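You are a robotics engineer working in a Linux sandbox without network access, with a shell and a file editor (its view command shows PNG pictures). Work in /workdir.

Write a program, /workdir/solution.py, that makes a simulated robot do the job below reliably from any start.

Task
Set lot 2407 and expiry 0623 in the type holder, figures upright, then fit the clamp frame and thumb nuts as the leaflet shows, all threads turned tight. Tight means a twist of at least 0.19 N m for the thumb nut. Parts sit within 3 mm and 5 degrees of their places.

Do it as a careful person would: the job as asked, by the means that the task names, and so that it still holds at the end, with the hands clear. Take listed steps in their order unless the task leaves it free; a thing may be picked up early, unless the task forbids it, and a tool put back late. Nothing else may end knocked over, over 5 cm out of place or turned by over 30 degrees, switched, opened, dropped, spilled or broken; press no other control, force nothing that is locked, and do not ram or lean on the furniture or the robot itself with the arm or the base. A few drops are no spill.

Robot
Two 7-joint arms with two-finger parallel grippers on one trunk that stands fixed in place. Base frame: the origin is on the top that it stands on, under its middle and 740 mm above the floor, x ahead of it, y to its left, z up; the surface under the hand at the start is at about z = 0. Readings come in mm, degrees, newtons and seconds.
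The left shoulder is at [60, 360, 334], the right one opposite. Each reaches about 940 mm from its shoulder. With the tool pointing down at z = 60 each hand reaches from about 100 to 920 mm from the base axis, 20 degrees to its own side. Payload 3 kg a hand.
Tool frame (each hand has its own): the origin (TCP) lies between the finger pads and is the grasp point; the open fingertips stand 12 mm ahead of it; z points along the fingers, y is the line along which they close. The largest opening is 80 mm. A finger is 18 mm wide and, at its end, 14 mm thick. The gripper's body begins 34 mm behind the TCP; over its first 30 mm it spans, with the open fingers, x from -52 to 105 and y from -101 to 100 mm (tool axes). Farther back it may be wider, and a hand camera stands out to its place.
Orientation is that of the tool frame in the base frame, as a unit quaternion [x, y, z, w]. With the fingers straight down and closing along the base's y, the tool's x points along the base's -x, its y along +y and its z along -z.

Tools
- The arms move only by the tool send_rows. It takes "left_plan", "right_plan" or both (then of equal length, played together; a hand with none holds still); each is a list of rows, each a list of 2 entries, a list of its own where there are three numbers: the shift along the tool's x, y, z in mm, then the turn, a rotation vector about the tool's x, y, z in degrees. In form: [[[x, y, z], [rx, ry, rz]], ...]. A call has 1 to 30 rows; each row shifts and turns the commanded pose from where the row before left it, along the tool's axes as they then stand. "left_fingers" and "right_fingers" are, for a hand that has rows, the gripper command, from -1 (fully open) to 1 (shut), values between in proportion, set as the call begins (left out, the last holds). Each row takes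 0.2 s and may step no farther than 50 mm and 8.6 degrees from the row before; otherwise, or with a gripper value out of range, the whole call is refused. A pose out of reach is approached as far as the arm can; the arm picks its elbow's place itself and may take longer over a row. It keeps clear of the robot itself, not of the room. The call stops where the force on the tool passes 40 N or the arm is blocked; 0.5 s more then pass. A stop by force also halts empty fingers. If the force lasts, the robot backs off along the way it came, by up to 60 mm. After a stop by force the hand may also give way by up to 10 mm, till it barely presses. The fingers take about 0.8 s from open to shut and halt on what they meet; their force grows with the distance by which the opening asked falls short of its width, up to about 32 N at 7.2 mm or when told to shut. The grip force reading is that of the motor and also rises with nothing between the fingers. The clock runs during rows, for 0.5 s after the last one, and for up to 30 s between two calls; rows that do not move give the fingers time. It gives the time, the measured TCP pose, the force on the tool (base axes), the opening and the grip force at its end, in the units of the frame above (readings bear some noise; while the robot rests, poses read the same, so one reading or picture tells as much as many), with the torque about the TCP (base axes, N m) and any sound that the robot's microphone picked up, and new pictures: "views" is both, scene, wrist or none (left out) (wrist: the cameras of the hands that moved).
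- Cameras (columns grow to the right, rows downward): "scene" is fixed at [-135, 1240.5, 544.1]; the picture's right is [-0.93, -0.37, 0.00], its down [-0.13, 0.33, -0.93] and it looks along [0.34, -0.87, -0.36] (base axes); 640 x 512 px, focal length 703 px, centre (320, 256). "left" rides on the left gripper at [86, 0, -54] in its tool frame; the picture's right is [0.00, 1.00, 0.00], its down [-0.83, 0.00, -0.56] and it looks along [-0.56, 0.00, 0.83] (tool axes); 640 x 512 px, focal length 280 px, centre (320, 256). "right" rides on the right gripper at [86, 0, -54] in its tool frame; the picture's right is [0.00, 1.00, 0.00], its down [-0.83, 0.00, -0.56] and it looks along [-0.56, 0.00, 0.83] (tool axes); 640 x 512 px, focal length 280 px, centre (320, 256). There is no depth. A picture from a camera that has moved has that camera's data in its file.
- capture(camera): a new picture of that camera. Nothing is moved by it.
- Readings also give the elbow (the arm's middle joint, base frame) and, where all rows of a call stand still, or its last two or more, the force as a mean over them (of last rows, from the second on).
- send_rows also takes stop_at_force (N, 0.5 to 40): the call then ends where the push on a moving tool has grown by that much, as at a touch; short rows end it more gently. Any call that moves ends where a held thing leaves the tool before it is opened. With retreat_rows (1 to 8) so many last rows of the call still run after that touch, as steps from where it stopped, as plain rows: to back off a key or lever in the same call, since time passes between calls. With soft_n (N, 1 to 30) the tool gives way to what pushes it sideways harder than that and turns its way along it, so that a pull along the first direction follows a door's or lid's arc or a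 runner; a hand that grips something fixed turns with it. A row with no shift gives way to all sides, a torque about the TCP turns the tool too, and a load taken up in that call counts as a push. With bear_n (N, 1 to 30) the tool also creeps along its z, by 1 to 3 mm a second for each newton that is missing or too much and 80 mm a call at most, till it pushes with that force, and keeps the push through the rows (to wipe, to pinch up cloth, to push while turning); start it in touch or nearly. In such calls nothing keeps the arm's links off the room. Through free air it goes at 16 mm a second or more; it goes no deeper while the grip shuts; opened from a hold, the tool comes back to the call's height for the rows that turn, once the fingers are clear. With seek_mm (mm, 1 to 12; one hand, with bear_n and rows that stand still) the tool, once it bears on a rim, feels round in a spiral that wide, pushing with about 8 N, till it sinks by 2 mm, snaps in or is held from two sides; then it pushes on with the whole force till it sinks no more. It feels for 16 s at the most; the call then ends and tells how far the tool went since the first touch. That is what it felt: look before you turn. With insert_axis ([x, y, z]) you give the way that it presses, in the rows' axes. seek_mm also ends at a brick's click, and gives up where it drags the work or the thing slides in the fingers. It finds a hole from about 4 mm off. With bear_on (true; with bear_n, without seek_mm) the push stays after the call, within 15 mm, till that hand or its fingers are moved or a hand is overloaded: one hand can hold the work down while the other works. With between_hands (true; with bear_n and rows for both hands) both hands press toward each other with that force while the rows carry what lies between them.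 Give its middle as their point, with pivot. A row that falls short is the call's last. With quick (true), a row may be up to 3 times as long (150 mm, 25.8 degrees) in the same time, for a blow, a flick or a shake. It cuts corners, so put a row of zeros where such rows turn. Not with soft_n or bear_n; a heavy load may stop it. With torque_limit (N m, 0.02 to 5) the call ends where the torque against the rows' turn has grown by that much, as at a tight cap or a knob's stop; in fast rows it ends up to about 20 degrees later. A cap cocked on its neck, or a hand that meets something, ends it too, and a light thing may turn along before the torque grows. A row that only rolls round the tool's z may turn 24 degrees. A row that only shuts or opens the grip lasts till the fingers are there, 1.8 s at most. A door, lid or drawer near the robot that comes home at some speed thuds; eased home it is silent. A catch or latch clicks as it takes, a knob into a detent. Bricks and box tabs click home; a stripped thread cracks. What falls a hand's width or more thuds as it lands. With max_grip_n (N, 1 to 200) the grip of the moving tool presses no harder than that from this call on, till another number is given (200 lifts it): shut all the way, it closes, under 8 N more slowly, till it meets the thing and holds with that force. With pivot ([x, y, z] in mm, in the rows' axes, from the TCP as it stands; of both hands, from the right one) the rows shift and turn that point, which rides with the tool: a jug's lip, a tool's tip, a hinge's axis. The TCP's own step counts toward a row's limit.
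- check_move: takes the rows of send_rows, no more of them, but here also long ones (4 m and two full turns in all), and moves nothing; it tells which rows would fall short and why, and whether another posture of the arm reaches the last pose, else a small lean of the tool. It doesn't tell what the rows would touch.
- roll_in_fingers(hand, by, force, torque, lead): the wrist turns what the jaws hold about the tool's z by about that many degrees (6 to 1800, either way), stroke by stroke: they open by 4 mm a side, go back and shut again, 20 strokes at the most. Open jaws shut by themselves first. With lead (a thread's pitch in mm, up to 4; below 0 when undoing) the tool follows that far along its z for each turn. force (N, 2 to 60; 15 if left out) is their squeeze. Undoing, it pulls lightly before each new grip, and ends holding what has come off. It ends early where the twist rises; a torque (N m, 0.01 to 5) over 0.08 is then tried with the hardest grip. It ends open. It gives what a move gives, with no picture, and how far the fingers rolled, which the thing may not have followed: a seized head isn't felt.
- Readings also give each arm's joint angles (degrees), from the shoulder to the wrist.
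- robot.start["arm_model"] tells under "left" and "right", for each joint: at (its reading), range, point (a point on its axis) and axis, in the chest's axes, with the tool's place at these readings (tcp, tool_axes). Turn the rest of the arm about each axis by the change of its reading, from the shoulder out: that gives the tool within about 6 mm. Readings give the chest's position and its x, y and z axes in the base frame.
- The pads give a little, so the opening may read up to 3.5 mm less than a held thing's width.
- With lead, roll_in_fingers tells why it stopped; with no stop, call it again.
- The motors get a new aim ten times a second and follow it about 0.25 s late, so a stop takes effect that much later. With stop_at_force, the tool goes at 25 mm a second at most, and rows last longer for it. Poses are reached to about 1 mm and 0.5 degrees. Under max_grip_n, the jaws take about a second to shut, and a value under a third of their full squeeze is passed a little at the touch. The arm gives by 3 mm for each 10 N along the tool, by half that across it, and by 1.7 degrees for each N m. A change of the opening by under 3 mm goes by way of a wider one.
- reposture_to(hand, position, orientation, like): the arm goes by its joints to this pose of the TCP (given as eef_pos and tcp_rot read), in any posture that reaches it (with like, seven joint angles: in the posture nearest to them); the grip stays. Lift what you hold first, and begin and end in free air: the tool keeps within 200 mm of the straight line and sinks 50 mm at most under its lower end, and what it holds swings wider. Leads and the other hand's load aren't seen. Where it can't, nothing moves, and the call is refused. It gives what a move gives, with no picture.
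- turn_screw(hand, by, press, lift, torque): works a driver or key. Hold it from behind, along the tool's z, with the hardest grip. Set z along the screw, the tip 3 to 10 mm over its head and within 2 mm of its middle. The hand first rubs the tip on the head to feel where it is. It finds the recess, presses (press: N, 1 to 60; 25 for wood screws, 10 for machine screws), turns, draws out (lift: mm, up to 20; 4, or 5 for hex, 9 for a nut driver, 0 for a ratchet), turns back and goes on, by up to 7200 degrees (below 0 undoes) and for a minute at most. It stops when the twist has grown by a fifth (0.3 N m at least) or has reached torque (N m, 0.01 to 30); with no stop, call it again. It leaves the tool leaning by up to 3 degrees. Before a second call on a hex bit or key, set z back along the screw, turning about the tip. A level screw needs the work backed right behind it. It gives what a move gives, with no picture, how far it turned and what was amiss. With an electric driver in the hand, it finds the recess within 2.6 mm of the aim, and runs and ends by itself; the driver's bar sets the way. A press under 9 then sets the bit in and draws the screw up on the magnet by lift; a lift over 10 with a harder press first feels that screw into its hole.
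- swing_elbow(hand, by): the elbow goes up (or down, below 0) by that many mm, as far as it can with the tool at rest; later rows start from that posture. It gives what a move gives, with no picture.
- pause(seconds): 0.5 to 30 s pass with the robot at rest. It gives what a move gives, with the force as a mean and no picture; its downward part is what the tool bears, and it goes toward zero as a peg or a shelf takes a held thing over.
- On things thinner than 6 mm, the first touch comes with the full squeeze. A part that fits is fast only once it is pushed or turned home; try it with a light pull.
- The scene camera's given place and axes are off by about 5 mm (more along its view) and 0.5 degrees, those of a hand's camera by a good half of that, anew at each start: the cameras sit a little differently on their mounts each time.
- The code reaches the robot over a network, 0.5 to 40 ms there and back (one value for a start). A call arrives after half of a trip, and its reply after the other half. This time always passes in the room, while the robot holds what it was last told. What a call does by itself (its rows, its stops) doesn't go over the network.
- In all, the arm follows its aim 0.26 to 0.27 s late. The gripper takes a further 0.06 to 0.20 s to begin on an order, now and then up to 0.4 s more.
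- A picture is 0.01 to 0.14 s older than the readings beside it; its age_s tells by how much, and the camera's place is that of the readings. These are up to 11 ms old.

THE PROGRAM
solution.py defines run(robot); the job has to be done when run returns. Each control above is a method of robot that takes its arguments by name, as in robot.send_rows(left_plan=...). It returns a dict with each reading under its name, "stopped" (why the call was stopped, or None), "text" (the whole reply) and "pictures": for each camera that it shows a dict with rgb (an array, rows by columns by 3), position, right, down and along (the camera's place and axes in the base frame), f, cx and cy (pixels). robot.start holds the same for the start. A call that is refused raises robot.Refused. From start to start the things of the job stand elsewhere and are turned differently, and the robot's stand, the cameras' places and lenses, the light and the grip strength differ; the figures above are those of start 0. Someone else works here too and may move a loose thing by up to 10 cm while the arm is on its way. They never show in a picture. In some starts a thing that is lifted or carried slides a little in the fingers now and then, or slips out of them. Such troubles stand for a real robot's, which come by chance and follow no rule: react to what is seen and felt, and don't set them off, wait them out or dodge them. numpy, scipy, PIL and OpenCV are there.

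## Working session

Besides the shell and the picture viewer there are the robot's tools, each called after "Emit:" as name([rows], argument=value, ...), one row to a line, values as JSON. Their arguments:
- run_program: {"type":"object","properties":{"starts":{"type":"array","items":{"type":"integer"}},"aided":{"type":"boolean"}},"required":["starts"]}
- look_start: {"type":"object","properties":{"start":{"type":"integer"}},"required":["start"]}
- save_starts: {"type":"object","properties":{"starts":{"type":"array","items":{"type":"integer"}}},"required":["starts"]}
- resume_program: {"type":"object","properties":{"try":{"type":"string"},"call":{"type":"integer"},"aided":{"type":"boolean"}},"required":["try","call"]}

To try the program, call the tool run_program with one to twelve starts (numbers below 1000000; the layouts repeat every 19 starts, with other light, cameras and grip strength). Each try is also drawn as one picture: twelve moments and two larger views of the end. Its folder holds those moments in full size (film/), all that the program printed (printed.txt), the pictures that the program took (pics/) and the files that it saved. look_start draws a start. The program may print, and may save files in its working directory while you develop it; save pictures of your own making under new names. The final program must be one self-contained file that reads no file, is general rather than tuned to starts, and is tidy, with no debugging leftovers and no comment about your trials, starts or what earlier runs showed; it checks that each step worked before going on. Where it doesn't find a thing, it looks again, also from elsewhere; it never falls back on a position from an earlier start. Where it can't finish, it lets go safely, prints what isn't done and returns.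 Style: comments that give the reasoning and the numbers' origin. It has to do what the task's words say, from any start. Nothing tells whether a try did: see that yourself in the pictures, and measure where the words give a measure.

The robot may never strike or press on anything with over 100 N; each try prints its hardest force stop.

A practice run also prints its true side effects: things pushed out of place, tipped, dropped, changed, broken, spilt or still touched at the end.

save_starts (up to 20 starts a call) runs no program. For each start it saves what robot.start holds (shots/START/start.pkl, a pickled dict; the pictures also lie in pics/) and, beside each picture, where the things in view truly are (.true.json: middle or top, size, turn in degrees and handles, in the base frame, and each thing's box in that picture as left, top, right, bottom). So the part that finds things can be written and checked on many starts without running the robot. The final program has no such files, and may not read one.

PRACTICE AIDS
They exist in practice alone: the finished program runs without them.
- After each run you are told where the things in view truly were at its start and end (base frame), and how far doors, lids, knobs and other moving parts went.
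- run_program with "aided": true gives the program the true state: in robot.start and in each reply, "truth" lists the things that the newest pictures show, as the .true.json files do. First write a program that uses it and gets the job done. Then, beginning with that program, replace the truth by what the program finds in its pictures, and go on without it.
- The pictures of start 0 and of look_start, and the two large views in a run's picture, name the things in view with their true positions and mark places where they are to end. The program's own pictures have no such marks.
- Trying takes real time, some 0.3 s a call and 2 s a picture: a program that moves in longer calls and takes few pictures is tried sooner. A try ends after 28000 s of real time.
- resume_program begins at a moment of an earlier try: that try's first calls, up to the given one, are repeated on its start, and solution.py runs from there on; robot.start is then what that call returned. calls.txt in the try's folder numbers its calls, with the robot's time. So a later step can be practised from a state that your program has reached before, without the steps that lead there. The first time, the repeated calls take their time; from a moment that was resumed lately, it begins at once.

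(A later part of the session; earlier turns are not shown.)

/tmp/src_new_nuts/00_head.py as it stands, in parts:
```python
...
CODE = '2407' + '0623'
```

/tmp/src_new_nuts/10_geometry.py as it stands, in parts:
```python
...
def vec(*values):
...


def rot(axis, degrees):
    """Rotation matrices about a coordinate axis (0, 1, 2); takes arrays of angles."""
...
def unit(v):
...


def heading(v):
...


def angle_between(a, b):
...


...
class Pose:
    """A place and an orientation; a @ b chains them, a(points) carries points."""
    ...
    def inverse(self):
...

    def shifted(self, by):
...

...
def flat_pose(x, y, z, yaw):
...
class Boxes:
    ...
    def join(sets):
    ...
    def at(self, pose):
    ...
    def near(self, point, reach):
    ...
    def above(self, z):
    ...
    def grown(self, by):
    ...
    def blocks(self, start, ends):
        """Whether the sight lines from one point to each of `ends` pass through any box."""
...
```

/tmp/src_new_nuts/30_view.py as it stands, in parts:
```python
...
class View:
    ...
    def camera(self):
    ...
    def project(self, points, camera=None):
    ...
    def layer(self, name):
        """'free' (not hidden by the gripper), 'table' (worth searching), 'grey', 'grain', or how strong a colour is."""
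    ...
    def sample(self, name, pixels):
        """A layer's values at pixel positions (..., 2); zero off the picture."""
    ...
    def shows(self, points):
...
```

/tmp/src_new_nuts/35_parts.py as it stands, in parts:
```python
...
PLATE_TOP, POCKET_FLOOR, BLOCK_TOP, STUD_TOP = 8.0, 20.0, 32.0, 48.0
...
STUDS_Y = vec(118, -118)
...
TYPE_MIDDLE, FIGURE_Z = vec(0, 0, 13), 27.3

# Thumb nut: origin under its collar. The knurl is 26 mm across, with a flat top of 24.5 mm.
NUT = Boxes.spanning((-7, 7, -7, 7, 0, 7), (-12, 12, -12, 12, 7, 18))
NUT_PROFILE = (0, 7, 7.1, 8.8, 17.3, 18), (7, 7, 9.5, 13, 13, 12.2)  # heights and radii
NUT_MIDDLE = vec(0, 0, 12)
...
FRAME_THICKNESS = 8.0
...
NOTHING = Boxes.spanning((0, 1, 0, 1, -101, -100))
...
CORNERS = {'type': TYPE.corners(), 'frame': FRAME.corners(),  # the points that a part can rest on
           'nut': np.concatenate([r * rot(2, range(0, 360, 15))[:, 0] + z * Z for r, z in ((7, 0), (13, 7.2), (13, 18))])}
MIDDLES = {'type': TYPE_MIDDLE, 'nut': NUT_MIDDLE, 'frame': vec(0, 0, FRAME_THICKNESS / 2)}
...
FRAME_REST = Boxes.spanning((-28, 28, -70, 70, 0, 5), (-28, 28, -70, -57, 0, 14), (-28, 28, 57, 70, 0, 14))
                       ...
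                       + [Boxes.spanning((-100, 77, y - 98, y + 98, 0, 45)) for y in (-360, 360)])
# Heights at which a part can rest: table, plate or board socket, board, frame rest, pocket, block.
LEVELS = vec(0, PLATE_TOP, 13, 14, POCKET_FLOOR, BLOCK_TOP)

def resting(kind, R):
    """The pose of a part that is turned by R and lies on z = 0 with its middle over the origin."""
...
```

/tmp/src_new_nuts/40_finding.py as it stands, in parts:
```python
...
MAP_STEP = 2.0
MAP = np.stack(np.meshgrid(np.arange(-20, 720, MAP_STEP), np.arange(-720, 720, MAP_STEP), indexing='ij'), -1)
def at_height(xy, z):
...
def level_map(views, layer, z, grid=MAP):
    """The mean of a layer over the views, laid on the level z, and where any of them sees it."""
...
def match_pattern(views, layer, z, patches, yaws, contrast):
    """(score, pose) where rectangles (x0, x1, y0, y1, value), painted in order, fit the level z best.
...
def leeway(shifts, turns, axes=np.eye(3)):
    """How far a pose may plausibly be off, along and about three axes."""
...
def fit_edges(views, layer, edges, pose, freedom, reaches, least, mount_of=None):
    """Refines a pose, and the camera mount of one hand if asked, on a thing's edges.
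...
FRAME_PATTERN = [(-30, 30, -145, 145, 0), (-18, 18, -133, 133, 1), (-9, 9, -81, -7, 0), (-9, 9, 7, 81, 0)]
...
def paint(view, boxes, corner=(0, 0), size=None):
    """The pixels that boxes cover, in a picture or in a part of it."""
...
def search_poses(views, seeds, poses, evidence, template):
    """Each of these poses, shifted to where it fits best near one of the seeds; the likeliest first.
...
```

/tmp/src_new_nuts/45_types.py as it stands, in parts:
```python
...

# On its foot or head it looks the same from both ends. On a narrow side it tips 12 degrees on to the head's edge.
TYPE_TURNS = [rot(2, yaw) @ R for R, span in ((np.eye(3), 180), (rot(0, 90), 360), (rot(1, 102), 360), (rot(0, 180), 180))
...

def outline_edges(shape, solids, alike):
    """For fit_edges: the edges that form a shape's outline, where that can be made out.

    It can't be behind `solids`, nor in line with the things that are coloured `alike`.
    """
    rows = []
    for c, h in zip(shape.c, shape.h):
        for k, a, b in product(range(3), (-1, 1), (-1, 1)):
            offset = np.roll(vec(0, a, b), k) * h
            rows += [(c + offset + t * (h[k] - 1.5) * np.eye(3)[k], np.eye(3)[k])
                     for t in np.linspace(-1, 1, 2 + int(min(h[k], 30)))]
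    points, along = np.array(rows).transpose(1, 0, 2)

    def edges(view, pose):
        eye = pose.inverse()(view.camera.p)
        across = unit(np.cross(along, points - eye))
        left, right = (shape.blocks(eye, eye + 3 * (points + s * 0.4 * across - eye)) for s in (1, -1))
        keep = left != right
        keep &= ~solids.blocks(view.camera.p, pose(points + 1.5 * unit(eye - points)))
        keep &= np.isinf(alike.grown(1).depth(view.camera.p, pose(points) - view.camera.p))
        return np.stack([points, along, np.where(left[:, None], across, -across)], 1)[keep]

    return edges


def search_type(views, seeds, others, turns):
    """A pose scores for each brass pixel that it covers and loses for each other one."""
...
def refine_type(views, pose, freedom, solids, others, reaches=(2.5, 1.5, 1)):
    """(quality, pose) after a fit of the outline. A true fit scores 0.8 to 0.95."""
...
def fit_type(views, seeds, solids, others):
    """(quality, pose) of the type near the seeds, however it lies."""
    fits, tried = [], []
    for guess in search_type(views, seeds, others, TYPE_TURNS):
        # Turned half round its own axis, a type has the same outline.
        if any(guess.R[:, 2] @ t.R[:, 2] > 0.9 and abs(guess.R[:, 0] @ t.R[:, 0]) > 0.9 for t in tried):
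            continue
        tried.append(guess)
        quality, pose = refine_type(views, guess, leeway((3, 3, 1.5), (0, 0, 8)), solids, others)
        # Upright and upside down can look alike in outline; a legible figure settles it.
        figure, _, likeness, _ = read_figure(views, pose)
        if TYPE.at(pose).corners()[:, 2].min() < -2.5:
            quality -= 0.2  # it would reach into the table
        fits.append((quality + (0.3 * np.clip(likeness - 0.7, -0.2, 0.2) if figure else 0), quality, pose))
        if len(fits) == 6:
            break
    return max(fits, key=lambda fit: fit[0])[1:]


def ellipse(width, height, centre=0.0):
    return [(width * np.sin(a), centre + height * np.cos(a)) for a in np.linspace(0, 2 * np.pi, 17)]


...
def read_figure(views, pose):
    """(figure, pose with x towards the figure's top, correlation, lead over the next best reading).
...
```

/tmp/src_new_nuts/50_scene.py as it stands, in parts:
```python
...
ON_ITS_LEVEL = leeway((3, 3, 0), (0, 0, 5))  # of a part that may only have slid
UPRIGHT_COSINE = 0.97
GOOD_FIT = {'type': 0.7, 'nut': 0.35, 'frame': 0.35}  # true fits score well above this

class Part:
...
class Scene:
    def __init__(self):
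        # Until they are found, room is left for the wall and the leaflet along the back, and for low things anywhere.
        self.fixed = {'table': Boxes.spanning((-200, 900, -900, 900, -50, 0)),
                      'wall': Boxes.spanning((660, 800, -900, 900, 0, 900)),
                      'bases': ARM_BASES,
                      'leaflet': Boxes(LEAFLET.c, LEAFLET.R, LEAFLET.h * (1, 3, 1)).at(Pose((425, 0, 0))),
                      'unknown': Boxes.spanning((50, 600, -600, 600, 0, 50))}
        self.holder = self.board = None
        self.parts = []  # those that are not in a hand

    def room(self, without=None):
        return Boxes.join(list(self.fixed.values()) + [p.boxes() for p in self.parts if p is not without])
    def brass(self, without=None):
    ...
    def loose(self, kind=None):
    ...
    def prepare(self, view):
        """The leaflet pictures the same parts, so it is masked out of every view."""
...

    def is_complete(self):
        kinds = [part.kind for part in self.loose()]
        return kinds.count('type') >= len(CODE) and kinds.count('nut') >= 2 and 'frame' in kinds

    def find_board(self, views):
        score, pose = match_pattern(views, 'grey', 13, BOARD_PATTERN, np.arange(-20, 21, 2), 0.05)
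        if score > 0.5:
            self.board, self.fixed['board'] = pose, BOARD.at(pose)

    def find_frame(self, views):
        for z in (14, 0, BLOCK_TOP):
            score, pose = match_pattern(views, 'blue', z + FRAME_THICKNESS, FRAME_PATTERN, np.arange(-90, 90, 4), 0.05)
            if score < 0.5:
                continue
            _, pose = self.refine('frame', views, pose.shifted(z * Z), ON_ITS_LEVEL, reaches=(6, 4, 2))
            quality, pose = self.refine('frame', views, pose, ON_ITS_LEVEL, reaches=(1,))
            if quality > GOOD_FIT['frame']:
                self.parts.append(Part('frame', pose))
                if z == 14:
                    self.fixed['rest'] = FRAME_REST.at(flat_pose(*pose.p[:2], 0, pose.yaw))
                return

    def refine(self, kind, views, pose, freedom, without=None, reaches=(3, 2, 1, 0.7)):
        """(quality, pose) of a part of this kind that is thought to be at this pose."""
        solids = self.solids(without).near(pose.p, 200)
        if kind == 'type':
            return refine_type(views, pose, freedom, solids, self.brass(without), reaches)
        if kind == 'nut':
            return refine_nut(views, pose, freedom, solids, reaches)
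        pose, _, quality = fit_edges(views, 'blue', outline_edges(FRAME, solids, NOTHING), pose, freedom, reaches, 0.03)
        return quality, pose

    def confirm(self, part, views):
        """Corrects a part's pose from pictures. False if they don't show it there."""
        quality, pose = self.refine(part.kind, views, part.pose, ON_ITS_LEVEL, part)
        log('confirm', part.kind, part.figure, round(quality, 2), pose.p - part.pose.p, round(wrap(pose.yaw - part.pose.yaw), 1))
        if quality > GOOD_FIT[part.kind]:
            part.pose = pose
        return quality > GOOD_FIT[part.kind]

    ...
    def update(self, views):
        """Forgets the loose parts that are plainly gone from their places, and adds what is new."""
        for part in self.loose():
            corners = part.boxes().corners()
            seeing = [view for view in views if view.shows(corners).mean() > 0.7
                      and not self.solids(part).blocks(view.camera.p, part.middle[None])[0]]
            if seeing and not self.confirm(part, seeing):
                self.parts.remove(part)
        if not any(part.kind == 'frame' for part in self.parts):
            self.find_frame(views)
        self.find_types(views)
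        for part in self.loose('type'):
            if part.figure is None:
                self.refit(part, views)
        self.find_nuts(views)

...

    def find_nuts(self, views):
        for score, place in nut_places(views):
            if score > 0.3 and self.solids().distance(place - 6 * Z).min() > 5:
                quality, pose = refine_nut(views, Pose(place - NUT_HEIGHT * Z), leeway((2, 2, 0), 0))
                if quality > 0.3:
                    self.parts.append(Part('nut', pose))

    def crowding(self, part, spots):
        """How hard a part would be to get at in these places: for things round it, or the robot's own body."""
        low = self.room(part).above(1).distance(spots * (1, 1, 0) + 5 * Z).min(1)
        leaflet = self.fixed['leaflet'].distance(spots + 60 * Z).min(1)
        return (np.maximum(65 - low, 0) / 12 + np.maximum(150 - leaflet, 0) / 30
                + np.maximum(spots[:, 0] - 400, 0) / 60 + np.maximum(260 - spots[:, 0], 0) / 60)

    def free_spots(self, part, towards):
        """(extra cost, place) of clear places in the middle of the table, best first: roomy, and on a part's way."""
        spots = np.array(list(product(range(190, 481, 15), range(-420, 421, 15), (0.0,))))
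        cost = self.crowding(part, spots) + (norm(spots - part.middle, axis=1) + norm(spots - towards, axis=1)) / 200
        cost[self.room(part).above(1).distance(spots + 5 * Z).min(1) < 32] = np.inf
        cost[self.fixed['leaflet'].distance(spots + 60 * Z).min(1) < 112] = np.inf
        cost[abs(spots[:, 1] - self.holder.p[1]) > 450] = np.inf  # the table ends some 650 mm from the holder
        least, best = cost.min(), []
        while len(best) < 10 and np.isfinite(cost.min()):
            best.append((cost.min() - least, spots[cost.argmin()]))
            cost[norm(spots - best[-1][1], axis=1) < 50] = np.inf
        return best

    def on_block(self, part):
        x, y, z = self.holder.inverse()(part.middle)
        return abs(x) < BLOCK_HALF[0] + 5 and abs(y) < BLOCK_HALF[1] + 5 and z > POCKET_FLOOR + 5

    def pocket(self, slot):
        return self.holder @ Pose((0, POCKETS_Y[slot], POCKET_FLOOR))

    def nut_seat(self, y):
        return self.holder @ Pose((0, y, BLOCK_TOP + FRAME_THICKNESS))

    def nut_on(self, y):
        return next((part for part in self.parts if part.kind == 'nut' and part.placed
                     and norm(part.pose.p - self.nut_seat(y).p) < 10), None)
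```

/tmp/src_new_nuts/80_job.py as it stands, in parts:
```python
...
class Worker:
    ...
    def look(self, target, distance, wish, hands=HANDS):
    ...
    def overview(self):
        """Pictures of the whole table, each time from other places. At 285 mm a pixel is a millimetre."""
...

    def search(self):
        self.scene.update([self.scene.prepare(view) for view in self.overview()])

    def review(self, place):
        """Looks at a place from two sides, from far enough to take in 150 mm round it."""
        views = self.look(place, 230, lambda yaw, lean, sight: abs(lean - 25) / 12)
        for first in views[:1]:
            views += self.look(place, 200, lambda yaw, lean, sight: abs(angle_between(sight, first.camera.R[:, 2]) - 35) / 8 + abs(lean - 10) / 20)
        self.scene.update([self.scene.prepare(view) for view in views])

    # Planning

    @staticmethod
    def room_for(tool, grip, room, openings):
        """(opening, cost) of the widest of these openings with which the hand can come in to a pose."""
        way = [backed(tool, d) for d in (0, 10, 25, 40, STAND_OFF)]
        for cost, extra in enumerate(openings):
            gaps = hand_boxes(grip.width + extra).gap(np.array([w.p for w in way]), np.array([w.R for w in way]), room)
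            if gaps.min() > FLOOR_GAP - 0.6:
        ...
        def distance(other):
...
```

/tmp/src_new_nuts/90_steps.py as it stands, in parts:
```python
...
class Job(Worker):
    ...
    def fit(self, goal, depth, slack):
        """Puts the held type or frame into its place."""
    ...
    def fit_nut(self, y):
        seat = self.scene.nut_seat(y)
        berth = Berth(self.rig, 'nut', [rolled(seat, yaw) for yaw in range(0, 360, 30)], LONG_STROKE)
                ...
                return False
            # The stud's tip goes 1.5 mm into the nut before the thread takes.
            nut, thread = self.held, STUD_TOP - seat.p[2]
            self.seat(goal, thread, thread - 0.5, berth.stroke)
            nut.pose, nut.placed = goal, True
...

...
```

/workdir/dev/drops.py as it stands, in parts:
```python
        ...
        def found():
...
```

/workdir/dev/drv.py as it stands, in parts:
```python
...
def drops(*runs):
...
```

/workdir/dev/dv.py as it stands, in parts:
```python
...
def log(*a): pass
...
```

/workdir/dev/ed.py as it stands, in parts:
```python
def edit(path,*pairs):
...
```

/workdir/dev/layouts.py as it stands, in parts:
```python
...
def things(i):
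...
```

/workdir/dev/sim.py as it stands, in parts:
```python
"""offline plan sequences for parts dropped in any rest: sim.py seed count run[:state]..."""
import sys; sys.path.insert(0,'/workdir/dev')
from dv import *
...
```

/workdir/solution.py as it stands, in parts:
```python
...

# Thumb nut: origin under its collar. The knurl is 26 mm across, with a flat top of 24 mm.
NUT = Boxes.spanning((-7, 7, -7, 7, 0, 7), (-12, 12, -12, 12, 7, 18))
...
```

View /tmp/m.png

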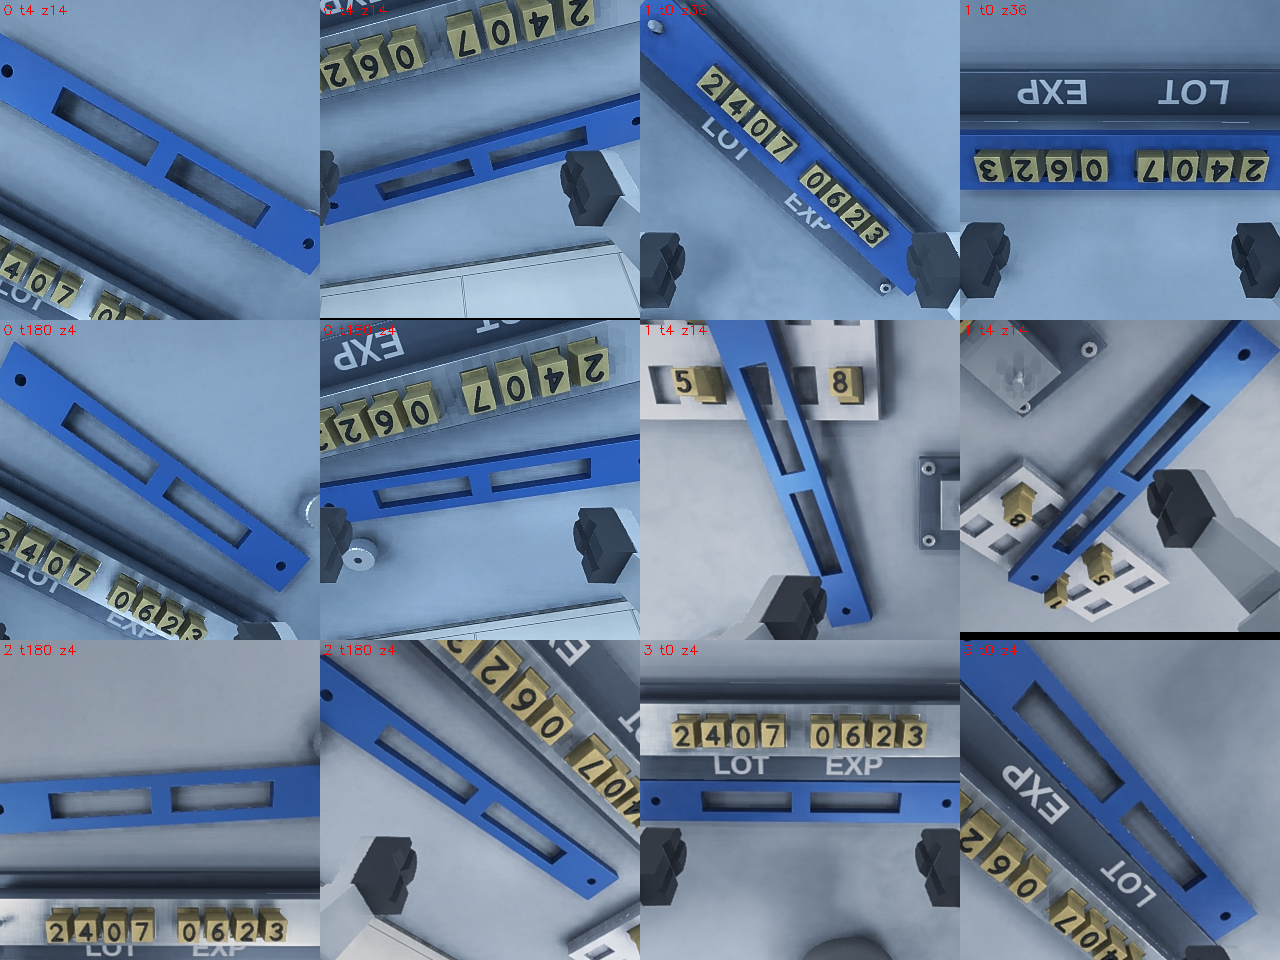

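```bash
cd /workdir && cat > src/48_nuts.py <<'EOF'


# ---------------------------------------------------------------------------
# Finding thumb nuts. They are as grey as the table, so it is done by the direction of edges.
# ---------------------------------------------------------------------------

def nut_rests(*tilts):
    return [resting('nut', rot(2, yaw) @ rot(0, tilt)) for tilt in tilts
            for yaw in np.linspace(0, 360, max(round(24 * np.sin(np.radians(tilt))), 1), endpoint=False)]


# Upright, tipped on to the edges of collar and knurl, on the knurl alone, upside down; or propped up.
NUT_RESTS, NUT_LEANS = nut_rests(0, 50, 90, 180), nut_rests(25, 70, 112, 135, 157)


def ring(z, radius, count, lengthwise=False):
    """Rows of (point, direction of the edge there) round a nut's axis."""
    radial = rot(2, np.linspace(0, 360, count, endpoint=False))[..., 0]
    return np.stack([z * Z + radius * radial, 0 * radial + Z if lengthwise else np.cross(Z, radial)], 1)


NUT_RINGS = np.concatenate([ring(0, 3.4, 18), ring(0, 7, 24), ring(8, 13, 40), ring(17, 13, 20), ring(18, 12, 40), ring(18, 3.2, 18)])
NUT_RIBS = np.concatenate([ring(z, radius, 24, True) for z, radius in ((11, 13), (14.5, 13), (2.3, 7), (4.7, 7))])  # and gleams
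NUT_FACE = np.concatenate([ring(18, 6.3, 14), ring(18, 9.3, 20)])  # where it is quite plain


def in_sight(solids, view, pose, lines):
    """Rows of (point, direction, direction across as seen) for those of a nut's lines that nothing hides."""
    points, along = lines.transpose(1, 0, 2)
    sight = unit(pose.inverse()(view.camera.p) - points)
    way = points[:, None] + vec(1, 2, 4, 7, 11, 16)[:, None] * sight[:, None]
    keep = (norm(way[..., :2], axis=-1) > np.interp(way[..., 2], *NUT_PROFILE, 0, 0) - 0.35).all(1)
    keep &= ~solids.blocks(view.camera.p, pose(way[:, 2]))
    return np.stack([points, along, np.cross(along, sight)], 1)[keep]


def nut_edges(solids, view, pose):
    """For fit_edges: the rings, and the lines where collar and knurl curve out of sight."""
    eye = pose.inverse()(view.camera.p)
    sides = [(z * Z + radius * rot(2, heading(eye) + s * np.degrees(np.arccos(radius / norm(eye[:2]))))[:, 0], Z)
             for radius, heights in ((7, (1.5, 3.5, 5.5)), (13, (9.5, 11.5, 13.5, 15.5))) if norm(eye[:2]) > 50
             for z in heights for s in (-1, 1)]
    return in_sight(solids, view, pose, np.concatenate([NUT_RINGS, np.reshape(sides, (-1, 2, 3))]))


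def grain_parts(grain):
    """The grain as three numbers: two for its direction, and how plain the picture is."""
    return np.stack([grain.real, grain.imag, 0.4 - abs(grain)], -1)


def nut_marks(solids, view, pose):
    """Pixels on a nut, and the grain_parts to be expected at each. What is foreshortened counts less."""
    lines = np.concatenate([nut_edges(solids, view, pose), in_sight(solids, view, pose, NUT_RIBS)])
    pixels, face = view.project(pose(lines[:, 0])), view.project(pose(in_sight(solids, view, pose, NUT_FACE)[:, 0]))
    along = unit(view.project(pose(lines[:, 0] + 0.1 * lines[:, 1])) - pixels)
    grain = -(along @ (1, 1j)) ** 2 * norm(lines[:, 2], axis=1)
    plain = abs(unit(view.camera.p - pose.p) @ pose.R[:, 2]) * np.tile(Z, (len(face), 1))
    return np.r_[pixels, face], np.r_[grain_parts(grain) * (1, 1, 0), plain]


def search_nut(views, seed, poses):
    def template(view, pose, corner, size):
        pixels, expected = nut_marks(NOTHING, view, pose)
        columns, rows = np.clip(pixels - corner, 0, size[0] - 1).round().astype(int).T
        pattern = np.zeros(size + (3,))
        np.add.at(pattern, (rows, columns), expected * size[0])
        return cv2.GaussianBlur(pattern, (0, 0), 0.7)

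    return search_poses(views, seed[None], poses, lambda view: grain_parts(view.layer('grain')) * view.layer('table')[..., None], template)


def refine_nut(views, pose, freedom, solids, reaches=(1.5, 1, 0.7)):
    """(quality, pose) after a fit of the edges. A true fit scores 0.4 to 0.7, lettering and screws up to 0.35."""
    pose = fit_edges(views, 'grey', partial(nut_edges, solids), pose, freedom, reaches, -0.015)[0]
    agreement = total = 0
    for view in views:
        pixels, expected = nut_marks(solids, view, pose)
        free = view.sample('free', pixels) > 0
        agreement += (grain_parts(view.sample('grain', pixels)) * expected)[free].sum()
        # Half by its own marks and half by a usual 140, so that a pose gains nothing by claiming little.
        total += (norm(expected[free], axis=1).sum() + 140 * free.sum() / max(len(free), 1)) / 2
    return agreement / max(total, 80), pose


def fit_nut(views, seeds, solids):
    """(quality, pose) of a nut that rests near one of the seeds, however it lies."""
    fits = [refine_nut(views, guess, leeway((2, 2, 0), (0, 0, 8)), solids)
            for seed in seeds for guess in unlike(search_nut(views, seed, NUT_RESTS), 5)]
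    for seed in seeds if max(quality for quality, _ in fits) > 0.25 else ():
        if is_propped(seed, solids):
            leaning = (refine_nut(views, guess, leeway(2, 10), solids) for guess in unlike(search_nut(views, seed, NUT_LEANS), 5))
            fits += [(quality - LEANING_DOUBT, pose) for quality, pose in leaning]
    return max(fits, key=lambda fit: fit[0])


FINE_MAP = cv2.resize(MAP, None, fx=MAP_STEP, fy=MAP_STEP)


def roundness(field, order, radius):
    """How well a field of directions (complex; doubled angles for order 2) follows circles of a radius."""
    x, y = np.mgrid[-16:17, -16:17]
    weight = np.exp(-(np.hypot(x, y) - radius) ** 2 / 0.8)
    kernel = weight / weight.sum() * np.exp(1j * order * np.arctan2(y, x))
    return sum(cv2.filter2D(part(field).astype(np.float32), -1, part(kernel)) for part in (np.real, np.imag))


def upright_nut_places(views):
    """Places on the table, best first, over which the views show a dark hole in a plain round face."""
    total, count = np.zeros((2,) + FINE_MAP.shape[:2], np.float32)
    for view in views:
        grey, seen = level_map([view], 'grey', NUT_PROFILE[0][-1], FINE_MAP)
        dx, dy = np.gradient(np.log(grey + 0.1))
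        slope = (dx + 1j * dy) * cv2.erode(seen.astype(np.uint8), np.ones((3, 3)))
        strength = abs(slope) / (abs(slope) + 0.01)
        direction = slope / (abs(slope) + 1e-9)
        hole, rim = roundness(strength * direction, 1, 3.2), roundness(strength * direction ** 2, 2, 12.3)
        busy = roundness(abs(slope) / (abs(slope) + 0.05), 0, 8)
        whole = cv2.erode(seen.astype(np.uint8), np.ones((17, 17)))
        total += whole * (np.sqrt(np.maximum(hole, 0) * np.maximum(rim, 0)) - busy)
        count += whole
    score = total / (count + 0.2)
    peaks = (score > 0.3) & (score == cv2.dilate(score, np.ones((25, 25))))
    return at_height(FINE_MAP[peaks], 0)[np.argsort(-score[peaks])]


def busy_places(view, known, brass):
    """(score, view, place) where edges of many directions crowd together; they count less on known things."""
    pixels = view.project(at_height(MAP, NUT_MIDDLE[2]))
    seen = view.sample('table', pixels) * (1 - ndimage.map_coordinates(paint(view, brass.grown(2)), np.moveaxis(pixels, -1, 0)[::-1], order=0))
    grain = view.sample('grain', pixels) * seen
    score = ndimage.gaussian_filter(abs(grain) ** 2, 3.5) - abs(ndimage.gaussian_filter(grain, 3.5))
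    peaks = (score > 0.15) & (score == ndimage.maximum_filter(score, 11)) & (seen > 0)
    places = at_height(MAP[peaks], NUT_MIDDLE[2])
    return [(s * (0.6 if hidden else 1), view, place)
            for s, hidden, place in zip(score[peaks], known.grown(3).blocks(view.camera.p, places), places)]
EOF
python - <<'EOF'
import sys; sys.path.insert(0,'/workdir/dev')
from ed import edit
edit('35_parts.py',
 ("with a flat top of 24.5 mm.","with a flat top of 24 mm."),
 ("(0, 7, 7.1, 8.8, 17.3, 18), (7, 7, 9.5, 13, 13, 12.2)","(0, 7, 7.1, 8, 17, 18), (7, 7, 12, 13, 13, 12)"),
 ("""# Heights at which a part can rest: table, plate or board socket, board, frame rest, pocket, block.
LEVELS = vec(0, PLATE_TOP, 13, 14, POCKET_FLOOR, BLOCK_TOP)""",
  """# Heights at which a part can rest: table, plate or board socket, board, frame rest, pocket, block, frame.
LEVELS = vec(0, PLATE_TOP, 13, 14, POCKET_FLOOR, BLOCK_TOP, BLOCK_TOP + FRAME_THICKNESS)
THREAD_START = STUD_TOP - 1.5  # the stud's tip goes this far into a nut before the thread takes"""))
open('/workdir/src/40_finding.py','a').write('''def unlike(poses, count):
    """The first few poses that differ by more than a little. Turned half round its axis, a part looks the same."""
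    kept = []
    for pose in poses:
        if len(kept) < count and not any(pose.R[:, 2] @ k.R[:, 2] > 0.9 and abs(pose.R[:, 0] @ k.R[:, 0]) > 0.9 for k in kept):
            kept.append(pose)
    return kept


LEANING_DOUBT = 0.05  # a fit that is free to lean has to be that much better than one that lies flat


def is_propped(place, solids):
    """Whether there is something for a small part to lean on."""
    return solids.above(place[2] + 1).distance(place + 5 * Z).min(initial=np.inf) < 25


''')
edit('45_types.py',
 (("# On its foot or head it looks","def outline_edges"),'''# On its foot, a wide side, a narrow side (tipped 12 degrees on to the head's edge) or its head; or propped up.
TYPE_RESTS = [rot(2, yaw) @ rot(axis, tilt) for axis, tilt in ((0, 0), (0, 90), (1, 102), (0, 180))
              for yaw in range(0, 360 if tilt % 180 else 180, 10)]
TYPE_LEANS = [rot(2, yaw) @ rot(axis, tilt) for axis in (0, 1) for tilt in (28, 58, 125, 152) for yaw in range(0, 360, 15)]


'''),
 (("    fits, tried = [], []","def ellipse"),'''    fits = []
    for turns, freedom, doubt in ((TYPE_RESTS, leeway((3, 3, 1.5), (0, 0, 8)), 0), (TYPE_LEANS, leeway(3, 8), LEANING_DOUBT)):
        for guess in unlike(search_type(views, seeds, others, turns), 6):
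            quality, pose = refine_type(views, guess, freedom, solids, others)
            # Upright and upside down can look alike in outline; a legible figure settles it.
            figure, _, likeness, _ = read_figure(views, pose)
            if pose(CORNERS['type'])[:, 2].min() < -2.5:
                quality -= 0.2  # it would reach into the table
            fits.append((quality - doubt + (0.3 * np.clip(likeness - 0.7, -0.2, 0.2) if figure else 0), quality, pose))
        _, quality, pose = max(fits, key=lambda fit: fit[0])
        if not (0.55 < quality < 0.85 and is_propped(pose(TYPE_MIDDLE) - 10 * Z, solids)):
            break
    return quality, pose


'''))
edit('50_scene.py',
 ("GOOD_FIT = {'type': 0.7, 'nut': 0.35, 'frame': 0.35}","GOOD_FIT = {'type': 0.7, 'nut': 0.36, 'frame': 0.35}"),
 ("""        self.parts = []  # those that are not in a hand
""","""        self.parts = []  # those that are not in a hand
        self.no_nuts = []  # places where something looked like a nut from afar, but not from close by
"""),
 (("    def is_complete(self):","    def find_board"),'''    def count(self, kind):
        return sum(part.kind == kind for part in self.parts)

    def is_complete(self):
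        return len(self.loose('type')) >= len(CODE) and self.count('nut') >= len(STUDS_Y) and self.count('frame')

'''),
 (("    def find_frame(self, views):","    def refine(self"),'''    def find_frame(self, views):
        """On its rest or flat on some level; failing a good fit there, propped up or on its edge."""
        matches = [(z, *match_pattern(views, 'blue', z + FRAME_THICKNESS, FRAME_PATTERN, np.arange(-90, 90, 4), 0.05))
                   for z in (14, 0, BLOCK_TOP)]
        guesses = [pose.shifted(z * Z) for z, score, pose in matches if score > 0.3]
        fits = [self.refine('frame', views, guess, ON_ITS_LEVEL, reaches=(6, 4, 2, 1)) for guess in guesses]
        for guess, roll in product(guesses, (0, -45, 45, 90)):
            if max(quality for quality, _ in fits) < 0.7:
                pose = guess @ Pose(MIDDLES['frame'], rot(1, roll)) @ Pose(-MIDDLES['frame'])
                quality, pose = self.refine('frame', views, pose, leeway(8, (4, 12, 4), guess.R), reaches=(12, 8, 6, 4, 2, 1))
                fits.append((quality - LEANING_DOUBT, pose))
        quality, pose = max(fits, key=lambda fit: fit[0], default=(0, None))
        log('frame fits', vec(*[m[1] for m in matches]), vec(*[f[0] for f in fits]))
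        if quality > GOOD_FIT['frame']:
            self.parts.append(Part('frame', pose))
            if abs(pose.p[2] - 14) < 2:
                self.fixed.setdefault('rest', FRAME_REST.at(flat_pose(*pose.p[:2], 0, pose.yaw)))

'''),
 ("""        if quality > GOOD_FIT[part.kind]:
            part.pose = pose
""","""        if part.kind == 'nut':  # seen along its axis it looks much the same either way up
            level = pose(NUT_MIDDLE) * (1, 1, 0) + pose(CORNERS['nut'])[:, 2].min() * Z
            rival, other = fit_nut(views, [level], self.solids(part).near(level, 90))
            quality *= rival < quality + 0.05 or other.R[:, 2] @ pose.R[:, 2] > 0.8
        if quality > GOOD_FIT[part.kind]:
            part.pose = pose
"""),
 ("        if not any(part.kind == 'frame' for part in self.parts):","        if not self.count('frame'):"),
 (("    def find_nuts(self, views):","    def crowding"),'''    def find_nuts(self, views):
        """Those that stand upright on the table."""
        for place in upright_nut_places(views):
            seeing = self.seeing(views, place + NUT_MIDDLE)
            if seeing and self.solids().distance(place + NUT_MIDDLE).min() > 5:
                quality, pose = fit_nut(seeing, [place], self.solids().near(place, 90))
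                if quality > GOOD_FIT['nut'] and pose.R[2, 2] > UPRIGHT_COSINE:
                    self.parts.append(Part('nut', pose))

    def seeing(self, views, point):
        """The three nearest of the views in which nothing hides a point."""
        solids = self.solids()
        views = [view for view in views if view.shows(point) and not solids.blocks(view.camera.p, point[None])[0]]
        return sorted(views, key=lambda view: norm(view.camera.p - point))[:3]

    def nut_along(self, views, eye, point):
        """(quality, pose) of a nut on a line of sight, at any of the levels where something there could bear it."""
        solids, levels = self.solids(), np.append(LEVELS[LEVELS != 14], THREAD_START)
        seeds = eye + np.outer((levels + NUT_MIDDLE[2] - eye[2]) / (point - eye)[2], point - eye) - NUT_MIDDLE
        seeds = seeds[(solids.distance(seeds).min(1) < 6) & (solids.distance(seeds + NUT_MIDDLE).min(1) > 3)]
        seeing = self.seeing(views, seeds[-1] + NUT_MIDDLE) if len(seeds) else []
        return fit_nut(seeing, seeds, solids.near(seeds[-1], 90)) if seeing else (0, None)

    def stray_nuts(self, views):
        """The middles of things that could be a nut lying anyhow, the likeliest first."""
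        known = self.solids().above(1)
        busy = sorted((found for view in views for found in busy_places(view, known, self.brass())), key=lambda found: -found[0])
        lines = [(seat.p + 200 * Z, seat.p) for seat in map(self.nut_seat, STUDS_Y)]
        for _, view, place in busy:
            if len(lines) < 24 and all(norm(place - point) > 12 for _, point in lines):
                lines.append((view.camera.p, place))
        places = []
        for quality, pose in sorted((self.nut_along(views, *line) for line in lines), key=lambda fit: -fit[0]):
            if quality > 0.3 and self.is_unclaimed(pose(NUT_MIDDLE), places + self.no_nuts):
                places.append(pose(NUT_MIDDLE))
                log('   suspect', round(quality, 2), places[-1].round(), round(angle_between(pose.R[:, 2], Z)))
        return places

    def is_unclaimed(self, point, places=()):
        return all(norm(point - other) > 16 for other in [*places, *(part.middle for part in self.parts if part.kind != 'frame')])

    def add_stray_nut(self, views, place):
        """Judges one of the stray_nuts by pictures from close by."""
        quality, pose = self.nut_along(views, views[0].camera.p, place) if views else (0, None)
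        log('   close look', round(quality, 2), pose and (pose(NUT_MIDDLE).round(), round(angle_between(pose.R[:, 2], Z))))
        if quality < GOOD_FIT['nut'] or not self.is_unclaimed(pose(NUT_MIDDLE)):
            return self.no_nuts.append(place)
        self.no_nuts.clear()
        nut = Part('nut', pose)
        self.parts.append(nut)
        for seat in map(self.nut_seat, STUDS_Y):  # it may have fallen squarely on its stud
            if nut.upright and norm((pose.p - seat.p) * (1, 1, 0.2)) < 2.5 and not self.loose('frame') and self.count('frame'):
                nut.pose, nut.placed = seat, True

'''))
edit('80_job.py',
 (("    def search(self):","    # Planning"),'''    def two_views(self, place, distance):
        views = self.look(place, distance, lambda yaw, lean, sight: abs(lean - 25) / 12)
        for first in views[:1]:
            views += self.look(place, distance - 30, lambda yaw, lean, sight:
                               abs(angle_between(sight, first.camera.R[:, 2]) - 35) / 8 + abs(lean - 10) / 20)
        return [self.scene.prepare(view) for view in views]

    def take_stock(self, views):
        """Brings the scene up to date. While a nut is missing, whatever could be one gets a closer look."""
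        scene = self.scene
        scene.update(views)
        for place in scene.stray_nuts(views)[:3] if scene.count('nut') < len(STUDS_Y) else ():
            if scene.count('nut') < len(STUDS_Y):
                scene.add_stray_nut(self.two_views(place, 175), place)

    def search(self):
        self.take_stock([self.scene.prepare(view) for view in self.overview()])

    def review(self, place):
        """Looks at a place from far enough to take in 150 mm round it."""
        self.take_stock(self.two_views(place, 230))

'''))
edit('90_steps.py',
 ("""            # The stud's tip goes 1.5 mm into the nut before the thread takes.
""",""),
 ("self.seat(goal, thread, thread - 0.5, berth.stroke)","self.seat(goal, thread, THREAD_START + 1 - seat.p[2], berth.stroke)"))
EOF
cat > /tmp/t1.py <<'EOF'
import sys; sys.path.insert(0,'/workdir/dev')
import dv
from drv import *
import time
for d in drops(*sys.argv[1:]):
    sc=d['job'].scene; t=time.time(); c=d['centre']; kind=d['kind']; mid={'nut':9*Z,'type':14*Z,'frame':4*Z}[kind]; notes=[]
    dv.log=lambda *a: notes.append(' '.join(map(str,a))) if 'frame' in a[0] else None
    for p in sc.loose(kind):
        if norm(p.middle-c)<8 or kind=='frame': sc.parts.remove(p)
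    new_style=kind=='nut' and not d['name'].startswith('032')
    views=d['views'][-3:-1] if new_style else d['views']
    before=list(sc.parts); sc.update(views); extra=''
    if kind=='nut' and not any(norm(p.middle-c)<8 for p in sc.parts):
        S=sc.stray_nuts(views); k=[i for i,s in enumerate(S) if norm(s-c)<15]; extra=f'rank {k} of {len(S)}'
        if k: sc.add_stray_nut(d['views'][-2:] if new_style else views,S[k[0]])
    new=[p for p in sc.parts if p not in before]; out=[]
    for p in new:
        q=sc.refine(p.kind,[v for v in views if v.shows(p.middle)] or views,p.pose,ON_ITS_LEVEL,p)[0]
        out.append(f"{p.kind}{p.figure or ''} off {norm(p.pose(mid)-c):.1f} tilt {angle_between(p.pose.R[:,2],Z):.0f} q{q:.2f}"+' PLACED'*p.placed)
    print(d['name'][:3],d['name'].split('/')[1],sc.holder.inverse()(c).round().astype(int),'t',d['truth']['tilt'],'n',sum(bool(v.shows(c)) for v in views),extra,*out,*notes,f'lost {sum(p not in sc.parts for p in before)} {time.time()-t:.0f}s',flush=True)
EOF
(python /tmp/t1.py 033_start64 034_start64 035_start64 036_start65 > /tmp/o1.txt 2>&1 & python /tmp/t1.py 037_start66 038_start73 > /tmp/o2.txt 2>&1; wait); cat /tmp/o1.txt /tmp/o2.txt | cut -c1-200
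```

```text
Still running in the background as job /tmp/bash_jobs.1000/d3953abd8c7b (pid 9740).
```

```bash
sleep 120; cat /tmp/o1.txt /tmp/o2.txt | cut -c1-200
```

```text
033 0 [108   2  14] t 4 n 2  frame off 0.9 tilt 4 q0.80 frame fits [0.77 0.76 0.51] [0.42 0.33 0.2  0.74] lost 1 16s
033 1 [ 0 -1 36] t 0 n 2  frame off 0.4 tilt 0 q0.78 frame fits [0.33 0.41 0.68] [0.42 0.46 0.77] lost 0 13s
034 0 [80 -2  4] t 180 n 2  frame off 0.4 tilt 0 q0.82 frame fits [0.51 0.87 0.49] [0.1  0.82 0.09] lost 0 13s
034 1 [ 13 237  14] t 4 n 2  frame off 1.0 tilt 4 q0.79 frame fits [0.82 0.78 0.56] [0.35 0.37 0.09 0.75] lost 0 13s
034 2 [84  4  4] t 180 n 2  frame off 0.7 tilt 0 q0.77 frame fits [0.54 0.88 0.47] [0.1  0.77 0.14] lost 0 11s
034 3 [-65  -3   4] t 0 n 2  frame off 0.1 tilt 0 q0.71 frame fits [0.63 0.79 0.36] [0.09 0.71 0.08] lost 0 12s
035 0 [ 63 -21  10] t 102 n 2  type off 0.6 tilt 102 q0.92 lost 0 3s
035 1 [-201 -177   10] t 102 n 1  type off 5.3 tilt 102 q0.81 lost 0 2s
035 2 [-94 -14   7] t 90 n 2  type off 0.6 tilt 90 q0.91 lost 0 2s
035 3 [ 154 -188    7] t 90 n 2  type off 0.9 tilt 90 q0.87 lost 0 3s
035 4 [  2 -61  39] t 90 n 2  type off 0.8 tilt 90 q0.94 lost 0 3s
035 5 [-220  -62    7] t 90 n 2  type off 14.1 tilt 102 q0.19 lost 0 3s
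035 6 [ 71 -15  14] t 180 n 2  type off 2.1 tilt 180 q0.88 lost 0 2s
035 7 [-131 -210    7] t 90 n 2  type2 off 0.6 tilt 90 q0.89 type off 287.0 tilt 90 q0.87 lost 1 2s
035 8 [ -1 -15  39] t 90 n 2  type off 0.1 tilt 90 q0.90 lost 1 3s
035 9 [  0 -39  39] t 55 n 2  type off 0.9 tilt 56 q0.90 lost 0 5s
035 10 [ 48 -69   7] t 90 n 2  type off 3.1 tilt 90 q0.85 lost 0 5s
035 11 [ -3 -33  39] t 90 n 2  type off 0.8 tilt 90 q0.92 lost 0 4s
036 0 [185 116   9] t 0 n 2  nut off 0.9 tilt 0 q0.55 lost 0 2s
036 1 [-33 -42  17] t 180 n 2 rank [0] of 6 nut off 0.5 tilt 180 q0.53 lost 0 43s
036 2 [ 105 -176   15] t 131 n 2 rank [0] of 1 nut off 0.6 tilt 131 q0.50 lost 0 19s
036 3 [ 51 134  13] t 90 n 2 rank [0] of 5 nut off 0.5 tilt 90 q0.62 lost 0 25s
036 4 [   0 -118   55] t 0 n 2 rank [0] of 7 nut off 6.0 tilt 0 q0.39 PLACED lost 1 37s
036 5 [ 224 -381   13] t 90 n 2 rank [0] of 3 nut off 0.3 tilt 90 q0.49 lost 0 3s
036 6 [  57 -261    9] t 180 n 2 rank [0] of 2 nut off 0.5 tilt 180 q0.61 lost 0 9s
036 7 [  43 -110   11] t 48 n 2 rank [0] of 2 nut off 0.3 tilt 50 q0.60 lost 0 15s
036 8 [208 -53   9] t 180 n 2 rank [0] of 2 nut off 0.6 tilt 180 q0.60 lost 0 8s
036 9 [ -52 -242    9] t 180 n 2 rank [0] of 2 nut off 0.7 tilt 180 q0.60 lost 0 5s
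036 10 [68 14  9] t 180 n 2 rank [0] of 6 nut off 0.6 tilt 180 q0.57 lost 1 43s
036 11 [ 15 111  49] t 180 n 2 rank [0] of 2 nut off 0.5 tilt 180 q0.62 lost 1 35s
036 12 [ 133 -521    9] t 0 n 2  nut off 0.1 tilt 0 q0.57 lost 0 1s
037 0 [109 153  11] t 52 n 2 rank [0] of 3 nut off 0.3 tilt 50 q0.56 lost 0 40s
037 1 [-82 -48   9] t 180 n 2 rank [0] of 4 nut off 0.5 tilt 180 q0.61 lost 0 31s
037 2 [ 214 -422   11] t 51 n 2 rank [0] of 3 nut off 0.8 tilt 50 q0.45 lost 0 4s
037 3 [164  20   9] t 180 n 2 rank [0] of 4 nut off 0.5 tilt 180 q0.50 lost 0 18s
037 4 [150 142  11] t 51 n 2 rank [0] of 3 nut off 0.6 tilt 50 q0.44 lost 0 28s
037 5 [-144  104   11] t 50 n 2 rank [0] of 9 nut off 0.2 tilt 50 q0.51 lost 0 29s
037 6 [186 -86   9] t 180 n 2 rank [0] of 1 nut off 0.6 tilt 180 q0.61 lost 0 8s
037 7 [44 59 11] t 47 n 2 rank [0] of 5 nut off 0.9 tilt 50 q0.55 lost 0 31s
037 8 [168  23   9] t 180 n 2 rank [0] of 2 nut off 0.6 tilt 180 q0.56 lost 0 14s
037 9 [   0 -118   55] t 0 n 2 rank [0] of 8 nut off 6.0 tilt 0 q0.40 PLACED lost 1 37s
037 10 [220 111   9] t 180 n 2 rank [0] of 4 nut off 0.2 tilt 180 q0.60 lost 1 18s
037 11 [144  52  11] t 51 n 2 rank [1] of 5 nut off 0.4 tilt 50 q0.46 lost 1 24s
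037 12 [159   0  13] t 90 n 2 rank [1] of 6 nut off 0.5 tilt 90 q0.48 lost 1 31s
037 13 [-40 214   9] t 0 n 2  nut off 0.3 tilt 0 q0.60 lost 0 1s
037 14 [   0 -118   55] t 0 n 2 rank [0] of 5 nut off 6.0 tilt 0 q0.38 PLACED lost 0 52s
037 15 [ 72 311  22] t 0 n 2 rank [0] of 2 nut off 0.5 tilt 0 q0.55 lost 0 28s
037 16 [-257 -109    9] t 180 n 2 rank [0] of 4 nut off 0.3 tilt 180 q0.56 lost 0 11s
037 17 [225 -45  11] t 49 n 2 rank [0] of 6 nut off 0.6 tilt 50 q0.58 lost 1 17s
038 0 [232 150  13] t 90 n 2 rank [0] of 4 nut off 3.0 tilt 90 q0.40 lost 0 20s
038 1 [ -13 -147   21] t 90 n 2 rank [0] of 1 nut off 0.6 tilt 90 q0.56 lost 0 31s
038 2 [ 231 -110    9] t 180 n 2 rank [0] of 4 nut off 0.2 tilt 180 q0.65 lost 0 10s
038 3 [126 117   9] t 0 n 2  nut off 0.2 tilt 0 q0.57 lost 0 2s
038 4 [-54  33  14] t 154 n 2 rank [0] of 6 nut off 0.9 tilt 154 q0.53 lost 0 52s
038 5 [  2 105  53] t 161 n 2 rank [0] of 6 nut off 0.4 tilt 161 q0.62 lost 0 56s
038 6 [171 241   9] t 180 n 2 rank [0] of 4 nut off 0.2 tilt 180 q0.63 lost 0 32s
038 7 [ 99 130  13] t 90 n 2 rank [0] of 4 nut off 0.3 tilt 90 q0.50 lost 0 37s
038 8 [ 227 -335   13] t 90 n 2 rank [0] of 4 nut off 0.6 tilt 90 q0.47 lost 0 8s
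```

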